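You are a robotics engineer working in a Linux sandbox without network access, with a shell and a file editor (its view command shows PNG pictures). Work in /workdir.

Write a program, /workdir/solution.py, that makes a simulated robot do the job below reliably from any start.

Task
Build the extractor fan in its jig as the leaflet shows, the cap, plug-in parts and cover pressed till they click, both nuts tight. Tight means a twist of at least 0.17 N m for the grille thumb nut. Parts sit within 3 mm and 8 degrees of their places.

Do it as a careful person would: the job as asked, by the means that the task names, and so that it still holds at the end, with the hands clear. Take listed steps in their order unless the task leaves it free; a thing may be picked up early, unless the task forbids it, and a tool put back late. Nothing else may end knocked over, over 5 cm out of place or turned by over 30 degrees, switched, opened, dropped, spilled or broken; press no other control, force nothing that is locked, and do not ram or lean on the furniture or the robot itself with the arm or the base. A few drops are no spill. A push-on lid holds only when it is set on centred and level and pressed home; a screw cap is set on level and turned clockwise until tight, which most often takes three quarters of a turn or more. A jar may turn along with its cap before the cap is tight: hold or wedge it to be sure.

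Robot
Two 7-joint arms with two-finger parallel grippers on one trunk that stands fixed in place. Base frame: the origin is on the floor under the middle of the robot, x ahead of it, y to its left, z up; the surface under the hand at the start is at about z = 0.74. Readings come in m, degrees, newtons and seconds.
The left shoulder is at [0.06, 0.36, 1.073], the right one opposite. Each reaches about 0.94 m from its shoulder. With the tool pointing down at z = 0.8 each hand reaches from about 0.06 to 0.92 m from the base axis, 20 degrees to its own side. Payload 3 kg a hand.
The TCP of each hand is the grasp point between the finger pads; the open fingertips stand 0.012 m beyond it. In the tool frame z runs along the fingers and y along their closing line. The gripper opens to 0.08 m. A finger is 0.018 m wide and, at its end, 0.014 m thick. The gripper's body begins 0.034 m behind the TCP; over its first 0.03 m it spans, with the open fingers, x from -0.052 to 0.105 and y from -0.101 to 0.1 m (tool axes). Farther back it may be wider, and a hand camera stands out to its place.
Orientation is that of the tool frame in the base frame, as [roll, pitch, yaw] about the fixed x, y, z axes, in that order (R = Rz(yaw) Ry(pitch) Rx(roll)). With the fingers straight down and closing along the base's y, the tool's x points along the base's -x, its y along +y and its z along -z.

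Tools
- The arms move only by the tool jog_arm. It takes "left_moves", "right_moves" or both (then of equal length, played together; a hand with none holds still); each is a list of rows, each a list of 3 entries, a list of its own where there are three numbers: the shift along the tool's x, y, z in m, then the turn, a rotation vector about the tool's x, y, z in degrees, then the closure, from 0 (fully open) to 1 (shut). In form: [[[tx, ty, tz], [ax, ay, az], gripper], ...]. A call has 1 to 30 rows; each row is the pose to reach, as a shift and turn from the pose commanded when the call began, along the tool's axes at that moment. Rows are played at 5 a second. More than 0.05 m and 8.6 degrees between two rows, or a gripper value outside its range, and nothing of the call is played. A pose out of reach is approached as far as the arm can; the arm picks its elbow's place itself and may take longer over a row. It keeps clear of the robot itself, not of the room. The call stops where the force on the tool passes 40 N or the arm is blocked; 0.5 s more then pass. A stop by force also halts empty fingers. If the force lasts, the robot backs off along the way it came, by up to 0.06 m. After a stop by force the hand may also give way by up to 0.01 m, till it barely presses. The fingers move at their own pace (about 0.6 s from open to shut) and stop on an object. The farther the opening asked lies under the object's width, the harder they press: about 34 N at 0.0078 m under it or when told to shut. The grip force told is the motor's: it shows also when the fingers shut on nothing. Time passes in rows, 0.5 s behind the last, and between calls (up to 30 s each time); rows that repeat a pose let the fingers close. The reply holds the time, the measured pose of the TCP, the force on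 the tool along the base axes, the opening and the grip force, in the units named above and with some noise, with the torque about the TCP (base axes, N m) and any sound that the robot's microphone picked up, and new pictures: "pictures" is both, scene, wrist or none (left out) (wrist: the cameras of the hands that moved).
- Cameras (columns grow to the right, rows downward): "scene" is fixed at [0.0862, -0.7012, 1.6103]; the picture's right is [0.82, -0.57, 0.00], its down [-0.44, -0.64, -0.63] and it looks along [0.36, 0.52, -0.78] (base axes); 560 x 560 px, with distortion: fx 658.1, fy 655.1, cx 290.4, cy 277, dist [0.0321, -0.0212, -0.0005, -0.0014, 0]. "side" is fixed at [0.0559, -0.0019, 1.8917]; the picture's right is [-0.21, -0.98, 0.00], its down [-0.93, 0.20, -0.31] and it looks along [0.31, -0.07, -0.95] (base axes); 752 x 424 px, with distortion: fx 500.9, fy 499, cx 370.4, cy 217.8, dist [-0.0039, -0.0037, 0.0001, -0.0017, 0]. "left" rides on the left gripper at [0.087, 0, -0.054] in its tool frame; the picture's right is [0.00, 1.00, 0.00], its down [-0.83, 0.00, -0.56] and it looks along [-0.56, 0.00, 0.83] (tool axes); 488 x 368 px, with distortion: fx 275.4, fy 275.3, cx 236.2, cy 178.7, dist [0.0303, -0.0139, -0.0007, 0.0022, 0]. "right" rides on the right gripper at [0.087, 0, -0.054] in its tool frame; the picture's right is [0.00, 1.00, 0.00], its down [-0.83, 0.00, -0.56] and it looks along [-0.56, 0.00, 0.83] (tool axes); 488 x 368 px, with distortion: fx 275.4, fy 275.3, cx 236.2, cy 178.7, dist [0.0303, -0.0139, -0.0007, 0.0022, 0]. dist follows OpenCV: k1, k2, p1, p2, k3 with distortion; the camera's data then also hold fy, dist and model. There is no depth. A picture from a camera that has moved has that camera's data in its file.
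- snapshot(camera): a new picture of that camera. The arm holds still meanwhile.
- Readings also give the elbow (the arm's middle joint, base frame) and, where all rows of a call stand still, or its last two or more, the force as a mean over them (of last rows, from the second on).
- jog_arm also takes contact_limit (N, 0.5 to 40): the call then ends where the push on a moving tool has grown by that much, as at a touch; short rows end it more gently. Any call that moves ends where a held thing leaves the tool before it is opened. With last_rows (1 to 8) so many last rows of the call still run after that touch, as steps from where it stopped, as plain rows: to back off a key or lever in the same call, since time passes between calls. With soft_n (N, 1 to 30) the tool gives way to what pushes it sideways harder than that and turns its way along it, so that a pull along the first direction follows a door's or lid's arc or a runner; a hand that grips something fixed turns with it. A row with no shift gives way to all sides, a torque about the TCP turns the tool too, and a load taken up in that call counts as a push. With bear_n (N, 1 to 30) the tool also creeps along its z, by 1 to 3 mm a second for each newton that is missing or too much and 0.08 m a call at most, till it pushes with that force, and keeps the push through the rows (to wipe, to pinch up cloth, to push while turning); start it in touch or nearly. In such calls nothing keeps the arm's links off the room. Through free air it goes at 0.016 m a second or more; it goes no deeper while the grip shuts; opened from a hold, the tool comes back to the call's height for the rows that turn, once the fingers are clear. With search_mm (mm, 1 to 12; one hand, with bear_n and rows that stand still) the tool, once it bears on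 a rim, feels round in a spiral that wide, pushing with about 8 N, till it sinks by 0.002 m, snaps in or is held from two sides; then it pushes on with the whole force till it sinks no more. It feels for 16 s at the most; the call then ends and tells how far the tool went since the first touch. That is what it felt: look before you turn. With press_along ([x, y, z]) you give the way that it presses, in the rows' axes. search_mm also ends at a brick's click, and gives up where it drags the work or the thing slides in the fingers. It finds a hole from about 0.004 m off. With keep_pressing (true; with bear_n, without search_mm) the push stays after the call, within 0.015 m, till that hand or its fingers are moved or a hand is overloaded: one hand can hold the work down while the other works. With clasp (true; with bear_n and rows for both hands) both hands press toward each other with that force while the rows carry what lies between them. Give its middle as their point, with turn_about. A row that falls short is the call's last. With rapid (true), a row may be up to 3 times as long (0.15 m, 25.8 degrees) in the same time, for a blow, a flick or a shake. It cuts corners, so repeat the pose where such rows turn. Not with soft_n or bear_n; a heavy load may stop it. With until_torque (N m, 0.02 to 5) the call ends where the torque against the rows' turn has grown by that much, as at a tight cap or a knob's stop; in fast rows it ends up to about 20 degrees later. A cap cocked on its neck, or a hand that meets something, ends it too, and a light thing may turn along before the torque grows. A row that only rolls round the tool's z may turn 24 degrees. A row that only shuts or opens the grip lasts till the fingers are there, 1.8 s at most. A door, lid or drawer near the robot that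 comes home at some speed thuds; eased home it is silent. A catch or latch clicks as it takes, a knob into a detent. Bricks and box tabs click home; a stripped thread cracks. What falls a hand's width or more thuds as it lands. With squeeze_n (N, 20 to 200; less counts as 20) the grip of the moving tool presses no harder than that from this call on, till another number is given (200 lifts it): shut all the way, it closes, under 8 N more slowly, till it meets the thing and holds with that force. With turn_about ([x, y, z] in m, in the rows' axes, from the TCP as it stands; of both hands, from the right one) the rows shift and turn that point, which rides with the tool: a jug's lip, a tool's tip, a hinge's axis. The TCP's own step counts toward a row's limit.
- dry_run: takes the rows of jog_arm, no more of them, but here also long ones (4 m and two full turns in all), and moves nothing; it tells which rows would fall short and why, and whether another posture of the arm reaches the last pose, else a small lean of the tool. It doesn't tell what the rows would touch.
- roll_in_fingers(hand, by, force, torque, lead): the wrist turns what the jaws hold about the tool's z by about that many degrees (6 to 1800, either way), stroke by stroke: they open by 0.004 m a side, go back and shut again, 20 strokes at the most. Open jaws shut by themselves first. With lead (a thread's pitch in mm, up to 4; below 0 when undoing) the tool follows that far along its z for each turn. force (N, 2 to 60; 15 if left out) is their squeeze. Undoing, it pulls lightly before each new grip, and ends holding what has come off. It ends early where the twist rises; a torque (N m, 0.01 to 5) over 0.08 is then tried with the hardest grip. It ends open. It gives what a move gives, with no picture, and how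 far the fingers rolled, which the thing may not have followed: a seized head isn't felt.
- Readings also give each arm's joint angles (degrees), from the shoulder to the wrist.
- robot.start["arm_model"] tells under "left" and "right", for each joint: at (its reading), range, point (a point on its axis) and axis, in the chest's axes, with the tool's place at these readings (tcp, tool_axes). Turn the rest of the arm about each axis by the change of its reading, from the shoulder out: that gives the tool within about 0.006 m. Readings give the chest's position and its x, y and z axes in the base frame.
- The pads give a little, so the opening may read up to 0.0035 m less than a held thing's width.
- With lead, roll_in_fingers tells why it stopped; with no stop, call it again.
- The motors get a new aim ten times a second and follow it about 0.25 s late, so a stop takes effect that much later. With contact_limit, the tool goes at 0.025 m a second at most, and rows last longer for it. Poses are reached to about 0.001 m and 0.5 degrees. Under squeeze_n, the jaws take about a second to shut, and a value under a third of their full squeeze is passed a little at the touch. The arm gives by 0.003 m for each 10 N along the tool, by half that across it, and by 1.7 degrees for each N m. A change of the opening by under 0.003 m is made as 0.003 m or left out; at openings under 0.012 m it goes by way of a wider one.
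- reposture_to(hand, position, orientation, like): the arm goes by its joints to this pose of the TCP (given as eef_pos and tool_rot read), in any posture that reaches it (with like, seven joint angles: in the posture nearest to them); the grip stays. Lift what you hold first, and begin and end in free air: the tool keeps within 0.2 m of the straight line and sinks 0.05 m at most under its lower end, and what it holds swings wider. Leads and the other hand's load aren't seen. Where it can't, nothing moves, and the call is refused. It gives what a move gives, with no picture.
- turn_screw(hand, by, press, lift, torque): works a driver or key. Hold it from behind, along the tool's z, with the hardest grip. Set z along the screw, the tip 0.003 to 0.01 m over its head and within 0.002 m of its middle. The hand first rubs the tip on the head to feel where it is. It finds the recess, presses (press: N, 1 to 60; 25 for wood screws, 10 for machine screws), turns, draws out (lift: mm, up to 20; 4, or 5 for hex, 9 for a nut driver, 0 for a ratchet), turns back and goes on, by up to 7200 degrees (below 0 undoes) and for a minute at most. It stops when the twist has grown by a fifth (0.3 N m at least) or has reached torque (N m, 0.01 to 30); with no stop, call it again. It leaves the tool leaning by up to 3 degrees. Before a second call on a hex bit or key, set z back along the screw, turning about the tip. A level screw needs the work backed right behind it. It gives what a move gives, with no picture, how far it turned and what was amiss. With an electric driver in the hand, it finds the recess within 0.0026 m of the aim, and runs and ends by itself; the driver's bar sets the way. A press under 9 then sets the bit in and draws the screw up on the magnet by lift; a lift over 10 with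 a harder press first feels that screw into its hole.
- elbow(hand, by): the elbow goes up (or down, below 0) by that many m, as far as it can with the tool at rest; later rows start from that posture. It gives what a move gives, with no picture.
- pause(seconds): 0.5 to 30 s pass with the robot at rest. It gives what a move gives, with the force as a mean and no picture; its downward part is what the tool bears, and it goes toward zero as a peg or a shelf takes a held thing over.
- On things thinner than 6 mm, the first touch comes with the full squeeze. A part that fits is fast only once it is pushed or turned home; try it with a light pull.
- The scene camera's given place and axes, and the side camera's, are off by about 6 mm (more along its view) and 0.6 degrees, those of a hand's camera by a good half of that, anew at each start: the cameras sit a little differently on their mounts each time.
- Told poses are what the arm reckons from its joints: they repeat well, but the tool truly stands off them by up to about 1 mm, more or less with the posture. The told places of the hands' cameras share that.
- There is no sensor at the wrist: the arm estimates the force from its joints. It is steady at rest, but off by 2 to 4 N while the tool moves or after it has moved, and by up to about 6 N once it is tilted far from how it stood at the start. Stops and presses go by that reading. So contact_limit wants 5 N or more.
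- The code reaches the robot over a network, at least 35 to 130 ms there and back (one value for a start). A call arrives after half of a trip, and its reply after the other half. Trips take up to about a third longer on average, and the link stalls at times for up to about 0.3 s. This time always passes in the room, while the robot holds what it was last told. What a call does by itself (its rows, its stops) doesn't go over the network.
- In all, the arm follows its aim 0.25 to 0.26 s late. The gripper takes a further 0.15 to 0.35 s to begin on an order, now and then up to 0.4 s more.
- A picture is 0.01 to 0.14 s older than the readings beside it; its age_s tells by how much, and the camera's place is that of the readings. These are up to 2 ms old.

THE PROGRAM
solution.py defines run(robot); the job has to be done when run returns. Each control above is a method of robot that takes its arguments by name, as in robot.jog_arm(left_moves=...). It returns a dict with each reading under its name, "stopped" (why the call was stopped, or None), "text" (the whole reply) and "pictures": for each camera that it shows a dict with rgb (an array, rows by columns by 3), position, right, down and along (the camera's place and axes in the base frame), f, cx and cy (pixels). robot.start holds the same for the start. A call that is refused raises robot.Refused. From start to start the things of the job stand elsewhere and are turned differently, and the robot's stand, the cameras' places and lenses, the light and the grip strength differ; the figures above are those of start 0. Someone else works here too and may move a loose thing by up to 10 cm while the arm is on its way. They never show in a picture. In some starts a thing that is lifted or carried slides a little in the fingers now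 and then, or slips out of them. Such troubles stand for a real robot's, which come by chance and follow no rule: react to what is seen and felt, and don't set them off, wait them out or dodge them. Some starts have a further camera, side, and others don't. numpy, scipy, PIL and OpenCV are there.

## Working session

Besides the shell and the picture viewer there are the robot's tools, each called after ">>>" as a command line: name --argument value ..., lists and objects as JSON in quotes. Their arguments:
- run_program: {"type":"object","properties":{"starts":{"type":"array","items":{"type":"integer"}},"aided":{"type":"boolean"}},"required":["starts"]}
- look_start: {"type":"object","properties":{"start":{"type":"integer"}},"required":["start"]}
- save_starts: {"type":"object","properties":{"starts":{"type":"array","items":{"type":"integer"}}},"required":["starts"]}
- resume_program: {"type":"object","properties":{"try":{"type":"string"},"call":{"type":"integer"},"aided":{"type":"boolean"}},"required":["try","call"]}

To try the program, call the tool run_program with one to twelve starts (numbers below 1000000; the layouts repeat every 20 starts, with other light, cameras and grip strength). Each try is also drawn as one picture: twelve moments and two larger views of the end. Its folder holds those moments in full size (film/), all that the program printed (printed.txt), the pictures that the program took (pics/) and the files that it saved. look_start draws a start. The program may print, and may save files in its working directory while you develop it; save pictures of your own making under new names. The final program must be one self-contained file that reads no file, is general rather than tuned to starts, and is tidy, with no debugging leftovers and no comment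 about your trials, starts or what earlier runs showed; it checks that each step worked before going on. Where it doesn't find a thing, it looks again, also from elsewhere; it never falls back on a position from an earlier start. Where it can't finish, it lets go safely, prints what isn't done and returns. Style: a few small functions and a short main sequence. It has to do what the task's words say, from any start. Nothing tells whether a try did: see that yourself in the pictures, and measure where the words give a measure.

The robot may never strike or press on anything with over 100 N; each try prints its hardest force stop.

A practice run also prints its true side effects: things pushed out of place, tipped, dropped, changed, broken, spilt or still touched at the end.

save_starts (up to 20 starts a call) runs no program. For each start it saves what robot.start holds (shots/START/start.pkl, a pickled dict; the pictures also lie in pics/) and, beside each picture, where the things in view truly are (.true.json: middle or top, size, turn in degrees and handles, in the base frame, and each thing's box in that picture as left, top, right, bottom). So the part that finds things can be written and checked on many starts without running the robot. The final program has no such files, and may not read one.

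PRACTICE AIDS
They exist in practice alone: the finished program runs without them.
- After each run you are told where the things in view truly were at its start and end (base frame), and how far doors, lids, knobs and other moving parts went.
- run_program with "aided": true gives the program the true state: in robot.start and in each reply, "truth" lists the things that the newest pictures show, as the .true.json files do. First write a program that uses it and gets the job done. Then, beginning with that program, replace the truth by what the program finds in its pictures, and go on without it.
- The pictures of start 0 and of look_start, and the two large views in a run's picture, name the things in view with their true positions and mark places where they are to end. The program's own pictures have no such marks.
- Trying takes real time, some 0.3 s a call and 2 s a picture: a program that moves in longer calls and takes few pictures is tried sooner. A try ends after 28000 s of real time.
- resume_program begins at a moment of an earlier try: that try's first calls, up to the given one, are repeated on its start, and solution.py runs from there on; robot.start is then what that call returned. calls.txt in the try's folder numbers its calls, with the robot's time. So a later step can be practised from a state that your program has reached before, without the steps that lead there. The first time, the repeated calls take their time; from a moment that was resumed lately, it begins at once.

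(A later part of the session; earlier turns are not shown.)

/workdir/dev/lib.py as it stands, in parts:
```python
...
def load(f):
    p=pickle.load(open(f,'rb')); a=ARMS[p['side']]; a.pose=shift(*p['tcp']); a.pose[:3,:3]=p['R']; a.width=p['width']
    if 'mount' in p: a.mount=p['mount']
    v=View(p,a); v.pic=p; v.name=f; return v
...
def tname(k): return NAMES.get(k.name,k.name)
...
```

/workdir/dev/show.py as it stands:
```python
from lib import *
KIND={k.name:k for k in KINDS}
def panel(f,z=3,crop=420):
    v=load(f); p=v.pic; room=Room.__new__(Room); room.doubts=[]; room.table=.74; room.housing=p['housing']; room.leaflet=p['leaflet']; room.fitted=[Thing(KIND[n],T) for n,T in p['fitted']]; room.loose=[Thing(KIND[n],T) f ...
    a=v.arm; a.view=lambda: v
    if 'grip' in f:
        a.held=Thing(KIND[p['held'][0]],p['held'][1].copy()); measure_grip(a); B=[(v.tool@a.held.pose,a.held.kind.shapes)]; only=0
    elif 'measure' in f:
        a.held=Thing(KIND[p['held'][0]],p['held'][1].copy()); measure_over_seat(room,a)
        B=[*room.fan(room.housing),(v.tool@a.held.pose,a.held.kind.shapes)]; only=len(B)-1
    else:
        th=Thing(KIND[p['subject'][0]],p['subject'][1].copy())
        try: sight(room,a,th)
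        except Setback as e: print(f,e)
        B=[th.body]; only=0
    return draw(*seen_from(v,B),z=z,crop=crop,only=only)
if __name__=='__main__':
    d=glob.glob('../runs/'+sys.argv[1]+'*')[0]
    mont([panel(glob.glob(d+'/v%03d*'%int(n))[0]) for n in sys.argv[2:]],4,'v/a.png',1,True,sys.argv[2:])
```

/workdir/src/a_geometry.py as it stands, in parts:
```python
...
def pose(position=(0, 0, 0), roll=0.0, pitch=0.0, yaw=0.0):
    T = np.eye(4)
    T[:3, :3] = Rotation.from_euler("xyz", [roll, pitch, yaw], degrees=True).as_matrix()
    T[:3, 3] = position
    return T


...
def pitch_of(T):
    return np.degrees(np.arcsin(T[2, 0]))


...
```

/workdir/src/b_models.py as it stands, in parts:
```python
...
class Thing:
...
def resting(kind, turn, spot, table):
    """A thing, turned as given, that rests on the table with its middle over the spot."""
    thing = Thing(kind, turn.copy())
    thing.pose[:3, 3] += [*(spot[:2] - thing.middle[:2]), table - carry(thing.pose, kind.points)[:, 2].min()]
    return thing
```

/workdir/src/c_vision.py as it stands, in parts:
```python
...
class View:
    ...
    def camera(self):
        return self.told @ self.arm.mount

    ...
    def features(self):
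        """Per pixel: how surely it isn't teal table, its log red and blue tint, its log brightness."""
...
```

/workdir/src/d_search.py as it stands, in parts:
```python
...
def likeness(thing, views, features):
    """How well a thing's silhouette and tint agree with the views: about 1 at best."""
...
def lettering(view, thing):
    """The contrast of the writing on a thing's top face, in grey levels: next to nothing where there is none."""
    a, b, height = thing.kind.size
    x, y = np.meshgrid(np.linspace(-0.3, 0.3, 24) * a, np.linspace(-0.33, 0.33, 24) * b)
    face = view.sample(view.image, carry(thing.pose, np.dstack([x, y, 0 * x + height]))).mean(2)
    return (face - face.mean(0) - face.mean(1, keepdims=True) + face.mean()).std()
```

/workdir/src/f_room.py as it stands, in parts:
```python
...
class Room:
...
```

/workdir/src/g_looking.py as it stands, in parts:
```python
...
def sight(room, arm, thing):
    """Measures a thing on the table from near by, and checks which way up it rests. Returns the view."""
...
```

```bash
cd /workdir/dev && cat > d14.py <<'E'
from show import *
import multiprocessing as mp, lib
cv2.setNumThreads(1)
G=sight.__globals__
def one(f):
    v=load(f); p=v.pic; room=Room.__new__(Room); room.doubts=[]; room.table=.74; room.housing=p['housing']; room.leaflet=p['leaflet']; room.fitted=[Thing(KIND[n],T) for n,T in p['fitted']]
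    a=v.arm; a.view=lambda: v
    th=Thing(KIND[p['subject'][0]],p['subject'][1].copy()); th.pose=resting(th.kind,th.pose,th.middle,.74).pose; up0=th.pose[2,2]
    H=[];L=[]
    fo=G['fit_outlines']
    def spy(sc,*a):
        x,h=fo(sc,*a); H.append(h[0]); B=sc(x)[0][1][0][0]; L.append(likeness(Thing(th.kind,v.camera@B),[v],[F])); return x,h
    F=room.features(v,th); G['fit_outlines']=spy
    try: sight(room,a,th); ok=True
    except Setback: ok=False
    G['fit_outlines']=fo
    c=[t for t in p['truth'] or [] if t['name']==tname(th.kind)]
    t=min(c,key=lambda t:norm(th.middle-t['centre'])) if c else None
    err=norm((th.middle-t['centre'])[:2])*1e3 if t else -1
    return dict(f=f[8:26],kind=th.kind.name,ok=ok,err=err,H=np.array(H),L=np.array(L),up0=up0,up=th.pose[2,2],tilt=t and t['tilt'],let=lettering(v,th) if th.kind.lettered and abs(pitch_of(v.tool)+30*(abs(th.pose[2,2])<.5))<3 else -1)
if __name__=='__main__':
    fs=[f for a in sys.argv[1:] for f in sorted(glob.glob('../runs/%s*/v*sight.pkl'%a))]
    with mp.Pool(2) as p: R=p.map(one,fs)
    pickle.dump(R,open('v/sights.pkl','wb'))
    for r in R:
        S=r['H']+np.maximum(r['L'],.15)
        flip=r['kind'] in ('motor','shaft cap','capacitor','thumb nut')
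        margin=S[:-2].max()-S[-2:].max() if flip else 1
        if not r['ok'] or r['err']>3 or S.max()<1.2 or abs(r['up']-r['up0'])>.5 or margin<.15: print(r['f'],r['kind'],r['ok'],'err %.1f'%r['err'],r['H'],r['L'],'up %.0f>%.0f'%(r['up0'],r['up']),r['tilt'],'margin %.2f'%margin)
    print(len(R),np.sort([r['let'] for r in R if r['let']>=0 and r['ok']]).round(1))
E
OMP_NUM_THREADS=1 python d14.py 023 024
```

```text
023_start30/v029_s shaft cap True err 1.4 [1.   1.   0.93 0.98] [0.92 0.93 0.9  0.91] up 1>1 0 margin 0.04
024_start31/v033_s damp sensor False err 54.3 [0. 0. 0. 0.] [-1 -1 -1 -1] up 0>0 90 margin 1.00
024_start31/v045_s damp sensor False err 48.3 [0. 0. 0. 0.] [-1 -1 -1 -1] up 0>0 90 margin 1.00
024_start31/v056_s damp sensor False err 1.1 [0.13 0.13 0.13 0.14] [-0.84 -0.84 -0.83 -0.83] up 0>0 90 margin 1.00
024_start31/v068_s damp sensor False err 122.0 [0.   0.   0.   0.09] [-1.   -1.   -1.   -0.99] up 0>0 90 margin 1.00
024_start31/v112_s terminal block True err 4.8 [0.4  0.59 0.52 0.23] [0.36 0.47 0.46 0.43] up -0>-0 90 margin 1.00
024_start31/v132_s capacitor True err 1.3 [0.91 0.91 0.78 0.78] [0.84 0.84 0.84 0.84] up 1>1 0 margin 0.13
024_start31/v152_s spacer False err 85.5 [0. 0. 0. 0.] [-1.   -0.44 -0.44 -1.  ] up 1>1 90 margin 1.00
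024_start32/v029_s shaft cap True err 2.1 [0.5  0.5  0.5  0.46 0.49 0.46] [0.49 0.5  0.5  0.52 0.55 0.54] up 1>1 0 margin -0.03
024_start32/v030_s shaft cap False err 13.9 [0.   0.45 0.48 0.4  0.35 0.42] [-0.01  0.44  0.44  0.46  0.48  0.5 ] up 1>1 0 margin 0.00
024_start32/v031_s shaft cap True err 1.8 [0.98 1.   1.   1.  ] [0.83 0.82 0.81 0.82] up 1>1 0 margin 0.01
024_start32/v033_s shaft cap True err 2.2 [1.   1.   0.93 1.  ] [0.8  0.81 0.83 0.81] up 1>1 0 margin -0.00
024_start32/v044_s timer module False err 66.0 [0.02 0.07 0.07 0.11] [-1.   -1.   -0.43 -0.42] up -0>-0 90 margin 1.00
024_start32/v056_s timer module True err 2.2 [0.82 0.82 0.71 0.32] [0.33 0.33 0.34 0.43] up 0>0 90 margin 1.00
024_start32/v059_s timer module True err 1.5 [0.83 0.83] [0.24 0.24] up -0>-0 90 margin 1.00
024_start32/v070_s timer module True err 4.4 [0.44 0.74] [0.74 0.69] up 0>0 90 margin 1.00
024_start32/v082_s timer module True err 0.8 [0.43 0.51] [0.58 0.64] up -0>-0 90 margin 1.00
024_start32/v091_s terminal block True err 2.1 [0.44 0.44] [0.69 0.69] up -0>-0 90 margin 1.00
024_start32/v092_s terminal block True err 1.1 [0.57 0.59 0.52 0.37] [0.54 0.54 0.58 0.54] up -0>-0 90 margin 1.00
024_start32/v117_s thumb nut True err 2.2 [0.85 0.39 0.39 0.25 0.43 0.33] [ 0.1   0.39  0.39  0.46 -0.06  0.43] up 1>1 0 margin 0.25
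024_start33/v180_s damp sensor False err 94.5 [0. 0. 0. 0.] [-1 -1 -1 -1] up -0>-0 90 margin 1.00
024_start33/v236_s terminal block True err 1.8 [0.6  0.59] [0.5 0.5] up 0>0 90 margin 1.00
024_start33/v289_s terminal block True err 1.0 [0.72 0.72] [0.42 0.41] up 0>0 90 margin 1.00
024_start41/v050_s wiring cover True err 1.8 [0.45 0.43 0.44] [0.52 0.52 0.51] up 1>1 0 margin 1.00
024_start41/v051_s wiring cover True err 2.0 [0.57 0.57 0.58] [0.56 0.56 0.56] up 1>1 0 margin 1.00
024_start41/v061_s grille True err 2.5 [0.67 0.63 0.27] [0.49 0.49 0.51] up 1>1 0 margin 1.00
024_start41/v064_s thumb nut True err 1.3 [0.86 0.36 0.36 0.41 0.35 0.22] [-0.    0.52  0.51  0.54 -0.08 -0.02] up 1>1 0 margin 0.51
024_start41/v075_s thumb nut True err 14.9 [0.78 0.49 0.43 0.43 0.49 0.44] [0.12 0.49 0.5  0.53 0.36 0.48] up 1>1 0 margin 0.05
225 [ 0.3  0.3  0.3  0.3  0.3  0.3  0.3  0.3  0.3  0.3  0.4  0.4  0.4  0.4  0.4  0.4  0.4  0.4  0.4  0.4  0.5  0.5  0.5  0.5  0.6  0.6  0.7  0.7  0.7  0.7  0.7  0.7  0.7  0.8  0.8  0.9  0.9  1.   1.1  3.3  4.4  5.6  6.9
  9.8 10.1 10.3 10.5 10.6 11.8 12.7 13.4 13.4 13.5 13.5 13.6 14.3 14.5 15.2 15.9 15.9 15.9 16.  17.  17.  17.4 18.1 18.8 19.  19.9 20.3 21.  23.4 23.4 25.4 26.9]
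```

```bash
cd /workdir; ls; ls runs | tail -5; wc -l src/*; cat build.sh; cat src/a_geometry.py src/b_models.py
```

```text
build.sh
dev
pics
runs
shots
solution.py
src
start0
023_start31
024_start31
024_start32
024_start33
024_start41
  110 src/a_geometry.py
  126 src/b_models.py
  169 src/c_vision.py
  153 src/d_search.py
  149 src/e_arm.py
  116 src/f_room.py
  118 src/g_looking.py
  189 src/h_handling.py
  118 src/i_fitting.py
 1248 total
#!/bin/sh
cd /workdir
if [ "$1" = dev ]; then cat src/[a-y]_*.py dev/wrap.py $2 > solution.py; else cat src/[a-y]_*.py > solution.py; fi
python -c "import ast;ast.parse(open('solution.py').read())" && wc -l solution.py
"""Builds the extractor fan in its jig, in the order of the leaflet.

The hand cameras find the housing and the parts by fitting the outlines of simple models to
their pictures. The hands move over a height map of what was found, and each part is measured
in the fingers, set in, pressed or screwed home and then gauged.
"""
from collections import namedtuple
from contextlib import suppress
from dataclasses import dataclass
from functools import cached_property, lru_cache
from itertools import product

import cv2
import numpy as np
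from numpy.linalg import inv, norm
from scipy.optimize import linear_sum_assignment, minimize
from scipy.spatial.transform import Rotation

MM = 0.001
TABLE = 0.74


class Setback(Exception):
    """A step went wrong in a way that looking again and retrying may mend."""


class Stuck(Exception):
    """The job cannot go on."""


# ---------------------------------------------------------------- poses and shapes

def pose(position=(0, 0, 0), roll=0.0, pitch=0.0, yaw=0.0):
    T = np.eye(4)
    T[:3, :3] = Rotation.from_euler("xyz", [roll, pitch, yaw], degrees=True).as_matrix()
    T[:3, 3] = position
    return T


def shift(x=0.0, y=0.0, z=0.0):
    return pose((x, y, z))


def tool(position=(0, 0, 0), yaw=0.0, pitch=0.0):
    """A hand that points down, with its camera looking toward yaw. Pitch raises the camera."""
    return pose(position, 0, pitch + 180, yaw)


def nudged(T, x):
    """T shifted by x[:3] and turned about its origin by x[3:] (degrees), in the outer axes."""
    T = T.copy()
    T[:3, :3] = Rotation.from_rotvec(x[3:6], degrees=True).as_matrix() @ T[:3, :3]
    T[:3, 3] += x[:3]
    return T


def carry(T, points):
    return np.asarray(points) @ T[:3, :3].T + T[:3, 3]


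def heading(v):
    return np.degrees(np.arctan2(v[1], v[0]))


def yaw_of(T):
    """The yaw of a hand's pose."""
    return heading(T[:, 1]) - 90


def pitch_of(T):
    return np.degrees(np.arcsin(T[2, 0]))


def rotation_vector(T):
    return Rotation.from_matrix(T[:3, :3]).as_rotvec(degrees=True)


def alike(A, B):
    return norm((A - B)[:3, 3]) < 8 * MM and norm(rotation_vector(A @ inv(B))) < 10


def wrap(angle, period=360):
    return (angle + period / 2) % period - period / 2


def cylinder(r, *heights, x=0, y=0):
    """Corner points in metres, from sizes in millimetres; one height gives a flat disc."""
    a = np.linspace(0, 2 * np.pi, 24 if r < 15 else 60, endpoint=False)
    return MM * np.array([(x + r * c, y + r * s, z) for z in heights for c, s in zip(np.cos(a), np.sin(a))])


def box(a, b, *heights, x=0, y=0):
    return MM * np.array([(x + i * a / 2, y + j * b / 2, z) for z in heights for i in (-1, 1) for j in (-1, 1)])


def lattice(x0, x1, y0, y1, *heights):
    """Points that fill rectangles at those heights, 8 mm apart at most."""
    xs, ys = (np.linspace(a, b, int(abs(b - a) / 8) + 2) for a, b in ((x0, x1), (y0, y1)))
    return MM * np.array(list(product(xs, ys, heights)))


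# A convex piece of a model. Its outline is lighter or darker inside than outside (tone), or just
# differs, or is not looked for. It hides the outlines of pieces on its own or a lower layer.
# A flat piece shows only from the side that it faces.
Shape = namedtuple("Shape", "points tone layer facing", defaults=[1])
LIGHT, DARK, DIFFERS, UNSEEN = 1, -1, 0, None


def unseen(shapes):
    return [shape._replace(tone=UNSEEN) for shape in shapes]


# ---------------------------------------------------------------- the fan, the leaflet and the hand

@dataclass(eq=False)
class Kind:
    """A kind of part, modelled as fitted, with its foot at the origin. Lengths are in millimetres."""
    name: str
    shapes: list
    tint: tuple          # log red and blue over green, and log brightness over the table's
    seats: list          # its foot's places in the housing's frame
    entry: float         # how far over its seat it may first touch
    grip: tuple          # the TCP's height over its foot, and its width there
    push: float          # newtons with which it is pressed home
    clicks: bool = False
    bore: float = 0      # the fingertips straddle so much when they press on its top
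    period: float = 0    # the turn in degrees after which it is the same again; 0 if round
    spins: tuple = (0, 180)  # yaws of the hand over the seat that leave the fingers room
    lettered: bool = False

    @cached_property
    def points(self):
        return np.concatenate([np.zeros((1, 3)), *(shape.points for shape in self.shapes)])

    @cached_property
    def size(self):
        return np.ptp(self.points, axis=0)


def place(x, y, z, yaw=0):
    return pose(MM * np.array([x, y, z]), yaw=yaw)


def plug_in(name, depth, width, tint, x):
    shapes = [Shape(box(depth - 0.2, width - 0.2, 0, 23.8), DIFFERS, 0), Shape(box(depth - 0.4, width - 0.4, 23.8), DIFFERS, 1)]
    return Kind(name, shapes, tint, [place(x, -69, 0)], 6.5, (24, width), 30, clicks=True, period=90 if depth == width else 180, lettered=True)


# The housing's frame lies in the middle of its plate, with the row of sockets along x at -y.
PLATE = 73 * MM
STUDS = [(49, -24), (-49, 74)]
HOUSING = [Shape(box(144, 200, 7), LIGHT, 0),
           Shape(cylinder(47.85, 0, y=25), DARK, 1),
           Shape(cylinder(12.3, 0, 9.3, x=14.1, y=-69), DARK, 1),
           *[Shape(box(a + 6.6, b + 6.6, 0, 6.5, x=x, y=-69), DARK, 1) for a, b, x in ((16, 24, -45), (16, 16, -16), (14, 26, 45.1))],
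           *[Shape(cylinder(3, 0, 50, x=x, y=y), DIFFERS, 2) for x, y in STUDS]]
STUD_TIPS = [Shape(cylinder(3, 38, 50, x=x, y=y), DIFFERS, 0) for x, y in STUDS]
JIG = [Shape(points, UNSEEN, -1) for points in (box(180, 238, -73, -63), box(170, 92, -73, 7), box(102, 228, -73, 7), box(146, 202, -73, 7))]
LEAFLET = [Shape(box(6, 420, 0, 8.25 * (k + 1), x=6 * k + 3), UNSEEN, 0) for k in range(32)]

MOTOR = Kind("motor", [Shape(cylinder(19.8, 1, 35.5), DIFFERS, 0), Shape(cylinder(20.1, 36), DIFFERS, 1), Shape(cylinder(3, 36, 70), DIFFERS, 2)],
             (0.03, -0.12, -0.25), [place(0, 25, -51)], 17, (60, 6), 12)
IMPELLER = Kind("impeller", [Shape(cylinder(43, 2, 15), UNSEEN, 0), Shape(cylinder(14.8, 24.6), DIFFERS, 1), Shape(cylinder(3.3, 25.2), DARK, 2)],
                (-0.6, 0.48, -0.5), [place(0, 25, -15.5)], 34.5, (29.5, 28), 30, bore=9)
CAP = Kind("shaft cap", [Shape(np.r_[cylinder(9.6, 0), cylinder(9.9, 9.3), cylinder(8.4, 12.3), cylinder(5, 14)], DARK, 0)],
           (-0.04, -0.18, -1.7), [place(0, 25, 10)], 9, (15, 19), 30, clicks=True)
SENSOR = plug_in("damp sensor", 16, 16, (0.14, -1.15, 0.6), -16)
TIMER = plug_in("timer module", 16, 24, (-0.7, -0.76, 0), -45)
TERMINAL = plug_in("terminal block", 14, 26, (0.72, -0.76, 0.1), 45.1)
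CAPACITOR = Kind("capacitor", [Shape(cylinder(8.7, 0, 26.3), DIFFERS, 0), Shape(cylinder(7, 27), LIGHT, 1)],
                 (0.08, 0.14, -0.45), [place(14.1, -69, 0)], 9.3, (27, 17), 30)
COVER = Kind("wiring cover", [Shape(box(119.5, 39.6, 0, 32), DIFFERS, 0), Shape(box(119.5, 39.6, 32), DIFFERS, 1)],
             (0, -0.07, 0.2), [place(0, -69, 0)], 27, (27, 40), 30, clicks=True, period=180)
SPACER = Kind("spacer", [Shape(cylinder(7.7, 0, 30), DARK, 0)],
              (-0.08, -0.15, -1.9), [place(x, y, 0) for x, y in STUDS], 50, (33, 14.5), 8, bore=8, spins=(90, -90))
GRILLE = Kind("grille", [Shape(cylinder(55, 0, 4.7), LIGHT, 0), Shape(cylinder(17, 17.2), DIFFERS, 1),
                         *[Shape(cylinder(8.9, 0, 4.7, x=x), LIGHT, 0) for x in (69.3, -69.3)],
                         *[Shape(cylinder(3.6, 4.7, x=x), DARK, 1) for x in (69.3, -69.3)]],
              (0.07, -0.11, 0.55), [place(0, 25, 30, yaw=-45)], 20, (19.5, 33), 8, period=180, spins=(0, 180, 30, -30, 150, 210))
NUT = Kind("thumb nut", [Shape(np.r_[cylinder(6, 0), cylinder(12.1, 4.5, 13)], DIFFERS, 0), Shape(cylinder(12.2, 13.4), DIFFERS, 1),
                         Shape(cylinder(3.4, 14), DARK, 2), Shape(cylinder(12.2, 5), DIFFERS, 1, -1),
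                         Shape(cylinder(6.1, 0), DIFFERS, 2, -1), Shape(cylinder(3.1, 0), DARK, 3, -1)],
           (0.04, -0.15, 0.35), [place(x, y, 35) for x, y in STUDS], 15, (15.5, 24), 6, bore=9, spins=(90, -90))
KINDS = [MOTOR, IMPELLER, CAP, SENSOR, TIMER, TERMINAL, CAPACITOR, COVER, SPACER, GRILLE, NUT]


def fingers(width):
    """What the fingers hide from their camera, in the tool's frame."""
    half = width / MM / 2
    return [Shape(points, UNSEEN, 0) for s in (1, -1) for points in (
        box(19, 16, -9, 12.5, y=s * (half + 7.5)), np.r_[box(19, 10, -5, y=s * (half + 11)), box(24, 22, -26, -45, y=s * (half + 17))])]


LENS = MM * np.array([87, 0, -54])
GRIPPER = np.concatenate([lattice(-20, 20, -101, 101, -35), lattice(-26, 26, -101, 101, -55), lattice(-32, 32, -101, 101, -80, -115),
                          lattice(-53, -30, -16, 16, -49, -67, -85), lattice(75, 101, -13, 13, -51), lattice(25, 114, -13, 13, -74, -95),
                          cylinder(50, -115), cylinder(65, -160, -200, -240, -280), cylinder(30, -115, -160, y=62)])


@lru_cache
def hand_points(width):
    """The bulk of the hand at that opening, in the tool's frame."""
    half = width / MM / 2
    finger = np.r_[lattice(-9, 9, half, half + 14, 12, -8), lattice(-11, 11, half + 8, half + 26, -25)]
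    return np.r_[GRIPPER, finger, finger * [1, -1, 1]]


@dataclass(eq=False)
class Thing:
    kind: Kind
    pose: np.ndarray

    @property
    def body(self):
        return self.pose, self.kind.shapes

    @property
    def middle(self):
        return carry(self.pose, [0, 0, self.kind.size[2] / 2])

    @property
    def upright(self):
        return self.pose[2, 2] > 0.9


def rolled(thing, angle):
    """The thing turned about its middle, round its own x."""
    middle = shift(z=thing.kind.size[2] / 2)
    return Thing(thing.kind, thing.pose @ middle @ pose(roll=angle) @ inv(middle))


def resting(kind, turn, spot, table):
    """A thing, turned as given, that rests on the table with its middle over the spot."""
    thing = Thing(kind, turn.copy())
    thing.pose[:3, 3] += [*(spot[:2] - thing.middle[:2]), table - carry(thing.pose, kind.points)[:, 2].min()]
    return thing
```

```bash
cd /workdir; cat src/c_vision.py src/d_search.py
```

```text
# ---------------------------------------------------------------- pictures

class View:
    """A picture from a hand camera, with the hand's pose at that moment."""

    def __init__(self, picture, arm):
        self.arm, self.tool, self.fingers = arm, arm.pose, fingers(arm.width)
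        self.told = shift(*picture["position"])
        self.told[:3, :3] = Rotation.from_matrix(np.c_[picture["right"], picture["down"], picture["along"]]).as_matrix()
        self.focal = np.array([picture["f"], picture.get("fy", picture["f"])])
        self.centre = np.array([picture["cx"], picture["cy"]])
        self.distortion = picture.get("dist", [0] * 5)
        self.image = cv2.GaussianBlur(picture["rgb"].astype("f4"), (0, 0), 0.7)
        self.size = np.array(self.image.shape[1::-1])

    @property
    def camera(self):
        return self.told @ self.arm.mount

    def project(self, local):
        """Pixels of points given in the camera's own frame."""
        x, y = np.moveaxis(local[..., :2] / np.maximum(local[..., 2:], 0.01), -1, 0)
        k1, k2, p1, p2, k3 = self.distortion
        r = np.minimum(x * x + y * y, 1.5)
        gain = 1 + r * (k1 + r * (k2 + r * k3)) + 2 * (p1 * np.clip(y, -1, 1) + p2 * np.clip(x, -1, 1))
        return self.centre + self.focal * np.stack([x * gain + p2 * r, y * gain + p1 * r], -1)

    def pixels(self, points):
        return self.project(carry(inv(self.camera), points))

    def mask(self, T, shapes, corner=(0, 0), size=None):
        """The pixels that the shapes cover, in the whole picture or in a window of it."""
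        mask = np.zeros((self.size if size is None else size)[::-1], "u1")
        for shape in shapes:
            outline = np.clip(self.pixels(carry(T, shape.points)) - corner, -9999, 9999)
            cv2.fillConvexPoly(mask, cv2.convexHull(np.int32(outline * 16)), 1, shift=4)
        return mask > 0

    def sample(self, image, points):
        """Values of an image of this view at a grid of places; NaN outside the picture."""
        at = self.pixels(points).astype("f4")
        return cv2.remap(image, at[..., 0], at[..., 1], cv2.INTER_LINEAR, borderValue=(np.nan,) * 4)

    def features(self):
        """Per pixel: how surely it isn't teal table, its log red and blue tint, its log brightness."""
        r, g, b = np.moveaxis(self.image, 2, 0)
        teal = (g - r > 0.15 * g + 3) & (np.abs(b - 0.88 * g) < 0.15 * g)
        red, blue, green = (np.median(v[teal]) for v in (r / (g + 1), b / (g + 1), g))
        around = cv2.medianBlur(g.astype("u1"), 31)
        sign = np.max([r - g * (1 + red) / 2 + 3, np.abs(b - g * blue) - 0.14 * g - 3, np.minimum(0.45 * around, 0.33 * green) - g], 0)
        low, high = cv2.erode(sign, np.ones((5, 5))), cv2.dilate(sign, np.ones((5, 5)))
        sign -= (low < 0) * np.maximum(0.4 * high + 0.6 * low, 0)  # puts a blurred edge back in its place
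        solid = np.clip(0.5 + sign / (4 + 0.08 * g), 0, 1)
        out = np.dstack([solid, np.log((r + 4) / (g + 4)), np.log((b + 4) / (g + 4)), np.log((g + 4) / green)])
        out[self.mask(self.tool, self.fingers)] = np.nan
        return out.astype("f4")


def outline_marks(view, bodies):
    """Points along the visible outlines of bodies, each a (pose in the camera's frame, shapes).

    A row holds the body's number, the point in the body's frame, the outward normal in the
    picture, the tone and a weight, by which small pieces count too. A later body hides an earlier one.
    """
    pieces = []
    for number, (T, shapes) in enumerate(bodies):
        for shape in shapes:
            local = carry(T, shape.points)
            if not np.ptp(shape.points[:, 2]) and local[0] @ T[:3, 2] * shape.facing > 0:
                continue
            depth = np.maximum(local[:, 2], 0.01)
            flat = local[:, :2] / depth[:, None] * view.focal
            hull = cv2.convexHull(flat.astype("f4"), returnPoints=False)[:, 0]
            sides = np.roll(flat[hull], -1, 0) - flat[hull]
            lengths = norm(sides, axis=1) + 1e-9
            normals = sides[:, ::-1] * [1, -1] / lengths[:, None]
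            pieces.append(((number, shape.layer), shape, hull, flat[hull], sides, lengths, normals, depth))
    rows = [np.zeros((0, 8))]
    for piece in pieces:
        rank, shape, hull, corners, sides, lengths, normals, depth = piece
        if shape.tone is UNSEEN:
            continue
        run = np.r_[0, np.cumsum(lengths)]
        along = np.arange(1.5, run[-1], max(3.0, run[-1] / 400))
        side = np.searchsorted(run, along) - 1
        t = (along - run[side]) / lengths[side]
        at = corners[side] + t[:, None] * sides[side]
        shown = (np.abs(at + view.centre - view.size / 2) < view.size / 2 - 8).all(1)
        for other in pieces:
            if other is not piece and other[0] >= rank:
                shown &= (at @ other[6].T - (other[3] * other[6]).sum(1)).max(1) > 2
        a, b = hull[side], np.roll(hull, -1)[side]
        t = (t * depth[a] / (t * depth[a] + (1 - t) * depth[b]))[:, None]
        points = shape.points[a] * (1 - t) + shape.points[b] * t
        each = np.ones_like(t)
        rows.append(np.c_[each * rank[0], points, normals[side], each * shape.tone, each * 25 / max(shown.sum(), 25)][shown])
    return np.concatenate(rows)


def mark_pixels(view, bodies, marks):
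    T = np.array([T for T, _ in bodies])[marks[:, 0].astype(int)]
    return view.project(np.einsum("nij,nj->ni", T[:, :3, :3], marks[:, 1:4]) + T[:, :3, 3])


def nearest_edges(view, at, marks, reach):
    """For each mark, the pixel of the best edge within reach along its normal, and a weight."""
    if not len(marks):
        return at, np.zeros(0)
    normals, tone = marks[:, 4:6], marks[:, 6:7]
    steps = np.arange(-reach - 1, reach + 1.1, 0.5)
    profile = 0
    for k in (-1, 0, 1):
        line = (at + k * normals[:, ::-1] * [1, -1])[:, None] + steps[:, None] * normals[:, None]
        profile += cv2.remap(view.image, line.astype("f4"), None, cv2.INTER_CUBIC, borderMode=cv2.BORDER_REPLICATE) / 3
    drop = profile[:, :-2] - profile[:, 2:]
    drop = np.where(tone == DIFFERS, np.sqrt((drop ** 2).mean(2)), tone * drop[..., 1:].mean(2))
    before, here, after, steps = drop[:, :-2], drop[:, 1:-1], drop[:, 2:], steps[2:-2]
    peaks = here * ((here >= before) & (here > after))
    best = np.arange(len(at)), np.argmax(peaks * np.exp(-0.5 * (steps / reach) ** 2), 1)
    bend = np.minimum(before[best] - 2 * here[best] + after[best], -1e-6)
    offset = steps[best[1]] + np.clip(0.25 * (before[best] - after[best]) / bend, -0.25, 0.25)
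    return at + offset[:, None] * normals, np.clip((peaks[best] - 1.5) / 5, 0, 1)


def fit_outlines(scenes, spread, reaches=(8, 5, 3, 2, 2)):
    """Finds the x, near zero within its spread, at which scenes(x) lie best on the pictures' edges.

    scenes(x) gives (view, bodies) pairs. Returns x and each body's share of outline on an edge.
    """
    spread = np.array(spread, float)
    free = np.diag(spread)[spread > 0]
    x = np.zeros(len(spread))
    for reach in reaches:
        found = []
        for view, bodies in scenes(x):
            marks = outline_marks(view, bodies)
            found.append((marks, *nearest_edges(view, mark_pixels(view, bodies, marks), marks, reach)))

        def misses(x):
            return np.concatenate([((mark_pixels(view, bodies, marks) - edges) * marks[:, 4:6]).sum(1)
                                   for (view, bodies), (marks, edges, _) in zip(scenes(x), found)])

        strength, miss = np.concatenate([f[2] for f in found]), misses(x)
        slope = np.stack([(misses(x + 0.01 * f) - miss) / 0.01 for f in free], 1)
        step = np.zeros(len(free))
        for scale in np.geomspace(reach, max(0.5, reach / 5), 8):
            weighted = slope.T * strength / (1 + ((miss + slope @ step) / scale) ** 2) ** 2
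            step = -np.linalg.solve(weighted @ slope + np.eye(len(free)), weighted @ miss + x[spread > 0] / spread[spread > 0])
        x += step @ free
    hit = (np.abs(misses(x)) < 1.2) & (strength > 0.2)
    owner, weight = np.concatenate([f[0] for f in found])[:, [0, 7]].T
    return x, [weight[hit & (owner == k)].sum() / max(10, weight[owner == k].sum()) for k in range(len(bodies))]


def best_fit(scenes, spread, starts):
    """The best of the first body's outline fits from several starts. The first start wins close calls."""
    fits = []
    for start in starts:
        x, hits = fit_outlines(lambda x: scenes(start + x), spread, (4, 3, 2, 2))
        fits.append((hits[0] - 0.1 * bool(fits), start + x, hits[0]))
    return max(fits, key=lambda fit: fit[0])[1:]


def seen_from(view, bodies, mount=np.zeros(6)):
    """The scene of a view: the bodies, given in the base frame, and the fingers before them."""
    back = inv(view.camera @ nudged(np.eye(4), mount))
    return view, [(back @ T, shapes) for T, shapes in [*bodies, (view.tool, view.fingers)]]


# ---------------------------------------------------------------- finding things

CELL = 2 * MM
GRID = np.stack(np.meshgrid(np.arange(0, 1.3, CELL), np.arange(-0.9, 0.9, CELL)), -1)


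def cells(points):
    """Column and row in the maps of the table."""
    return (np.asarray(points)[..., :2] - GRID[0, 0]) / CELL


def value_at(maps, points):
    column, row = np.clip(cells(points).round().astype(int), 0, np.array(GRID.shape[1::-1]) - 1).T
    return maps[..., row, column]


def paint(canvas, points, value):
    cv2.fillConvexPoly(canvas, cv2.convexHull(np.int32(cells(points) * 16)), value, shift=4)
    return canvas


def grown(image, radius):
    return cv2.dilate(image, cv2.getStructuringElement(cv2.MORPH_ELLIPSE, (2 * round(radius) + 1,) * 2))


def level_maps(views, images, height):
    """The images as they show the level at that height, from above."""
    points = np.dstack([GRID, np.full(GRID.shape[:2], height)])
    return np.array([view.sample(image, points) for view, image in zip(views, images)])


def spot_housing(views):
    """The rough pose of the housing, by matching its pattern of light and dark from above."""
    maps = level_maps(views, [view.features()[..., 3] for view in views], TABLE + PLATE)
    light = np.nansum(np.clip(maps, -1, 1), 0) / np.maximum(np.isfinite(maps).sum(0), 1)
    light = cv2.resize(light.astype("f4"), None, fx=0.5, fy=0.5, interpolation=cv2.INTER_AREA)
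    matches = []
    for yaw in range(0, 360, 4):
        pattern = np.zeros((140, 140), "f4")
        for shape in HOUSING[:-2]:
            paint(pattern, carry(pose([*GRID[0, 0] + 69.5 * CELL, 0], yaw=yaw), shape.points), max(shape.tone, 0))
        pattern = cv2.resize(pattern, (70, 70), interpolation=cv2.INTER_AREA)
        _, score, _, corner = cv2.minMaxLoc(cv2.matchTemplate(light, pattern - pattern.mean(), cv2.TM_CCORR))
        matches.append((score, yaw, corner))
    _, yaw, corner = max(matches)
    return pose([*GRID[0, 0] + (2 * np.array(corner) + 69.5) * CELL, TABLE + PLATE], yaw=yaw)


def carve(views, features, height):
    """Maps of where every view sees something at that height, and of the table's extent."""
    maps = level_maps(views, [f[..., 0] for f in features], height)
    count = np.isfinite(maps).sum(0)
    lowest = np.sort(np.nan_to_num(maps, nan=1), 0)
    solid = np.where(count > 3, (lowest[0] + lowest[1]) / 2, lowest[0]) > 0.5
    _, labels, stats, _ = cv2.connectedComponentsWithStats(cv2.erode(np.uint8(~solid), np.ones((5, 5))))
    table = paint(np.zeros(solid.shape, "u1"), GRID[labels == 1 + np.argmax(stats[1:, 4])], 1) > 0
    return solid & (count > 0) & (grown(np.uint8(~table), 5) == 0), table


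def patches(solid):
    """The places covered by each connected patch of a map, the largest first."""
    solid = cv2.morphologyEx(np.uint8(solid), cv2.MORPH_OPEN, np.ones((3, 3)))
    _, labels, stats, _ = cv2.connectedComponentsWithStats(solid)
    return [GRID[labels == k] for k in 1 + np.argsort(-stats[1:, 4])]


def spot_leaflet(patch):
    """The leaflet's pose, from the straight front edge of its patch."""
    fronts = []
    for yaw in np.arange(-60, 60, 0.5):
        local = patch @ pose(yaw=yaw)[:2, :2]
        fronts.append((yaw, local[local[:, 0] < np.percentile(local[:, 0], 1) + 0.01]))
    yaw, front = max(fronts, key=lambda f: len(f[1]))
    return pose(yaw=yaw) @ shift(front[:, 0].min(), (front[:, 1].min() + front[:, 1].max()) / 2, TABLE)


def likeness(thing, views, features):
    """How well a thing's silhouette and tint agree with the views: about 1 at best."""
    inner, outer = [np.zeros((0, 4))], [np.zeros(0)]
    for view, feature in zip(views, features):
        at = view.pixels(carry(thing.pose, thing.kind.points))
        low, high = np.clip([at.min(0) - 8, at.max(0) + 9], 0, view.size).astype(int)
        if (high - low > 12).all():
            window = feature[low[1]:high[1], low[0]:high[0]]
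            inside = view.mask(*thing.body, low, high - low)
            band = (grown(np.uint8(inside), 4) > 0) & ~inside
            inner.append(window[inside & np.isfinite(window[..., 0])])
            outer.append(window[band & np.isfinite(window[..., 0]), 0])
    inner, outer = np.concatenate(inner), np.concatenate(outer)
    if inner[:, 0].sum() < 20:
        return -1
    solid = inner[inner[:, 0] >= inner[:, 0].mean() - 1e-6, 1:]
    light = np.median(solid[:, 2])
    colour, own = np.median(solid[solid[:, 2] >= light, :2], 0), np.array(thing.kind.tint[:2])
    deeper = np.clip(colour @ own / (own @ own), 1, 2)  # colours are deeper from near by
    errors = np.abs([*colour - deeper * own, (light - thing.kind.tint[2]) * (norm(own) < 0.5)])
    return inner[:, 0].mean() - outer.sum() / max(len(outer), 20) - norm(np.maximum(errors - [0.15, 0.15, 0.4], 0) * [1, 1, 0.3])


def settled(thing, views, features):
    """The thing shifted and turned to where it is most like the views, and that likeness."""
    def trial(x):
        yaw = x[2] if thing.kind.period or not thing.upright else 0
        return Thing(thing.kind, shift(*thing.middle + [x[0], x[1], 0]) @ pose(yaw=yaw) @ shift(*-thing.middle) @ thing.pose)

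    steps = np.r_[np.diag([4 * MM, 4 * MM, 8]), np.zeros((1, 3))]
    best = minimize(lambda x: -likeness(trial(x), views, features), np.zeros(3), method="Nelder-Mead",
                    options={"initial_simplex": steps, "maxfev": 50})
    return trial(best.x), -best.fun


def attitudes(kind):
    """The ways in which a part of this kind can rest, the most usual first."""
    if kind.lettered:
        return [pose(pitch=90), pose()]
    return [pose()] if kind in (IMPELLER, GRILLE, COVER) else [pose(), pose(pitch=90)]


def best_guess(kind, attitude, spot, table, views, features):
    """The likeliest thing of that kind and attitude near the spot, and its likeness."""
    turns = range(0, 180, 5 if kind in (GRILLE, COVER) else 15) if kind.period else [0] if attitude[2, 2] > 0.5 else range(0, 360, 20)
    rated = [(likeness(thing, views, features), thing) for thing in (resting(kind, pose(yaw=yaw) @ attitude, spot, table) for yaw in turns)]
    score, thing = max(rated, key=lambda r: r[0])
    return settled(thing, views, features) if score > 0.15 else (thing, score)


def name_parts(found, wanted, views, features, table, doubts):
    """Matches the patches to the wanted kinds. Returns the parts and the patches left over.

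    A kind counts for less at a place where it is among the doubts.
    """
    things, scores = {}, np.zeros((len(found), len(wanted)))
    for (k, patch), kind in product(enumerate(found), set(wanted)):
        columns = [other is kind for other in wanted]
        trust = 0.5 ** sum(doubt.kind is kind and norm(doubt.middle[:2] - patch.mean(0)) < 0.02 for doubt in doubts)
        for rank, attitude in enumerate(attitudes(kind)):
            if 0.2 < len(patch) * CELL ** 2 / np.prod(np.ptp(carry(attitude, kind.points), axis=0)[:2]) < 2.5:
                thing, score = best_guess(kind, attitude, patch.mean(0), table, views, features)
                score = trust * (score - 0.3 - rank * (0.05 if kind.lettered else 0.12))
                if score > scores[k, columns].max():
                    things[k, kind], scores[k, columns] = thing, score
    pairs = {k: wanted[n] for k, n in zip(*linear_sum_assignment(-scores ** 2)) if scores[k, n]}
    return [things[pair] for pair in pairs.items()], [patch for k, patch in enumerate(found) if k not in pairs]


def lettering(view, thing):
    """The contrast of the writing on a thing's top face, in grey levels: next to nothing where there is none."""
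    a, b, height = thing.kind.size
    x, y = np.meshgrid(np.linspace(-0.3, 0.3, 24) * a, np.linspace(-0.33, 0.33, 24) * b)
    face = view.sample(view.image, carry(thing.pose, np.dstack([x, y, 0 * x + height]))).mean(2)
    return (face - face.mean(0) - face.mean(1, keepdims=True) + face.mean()).std()
```

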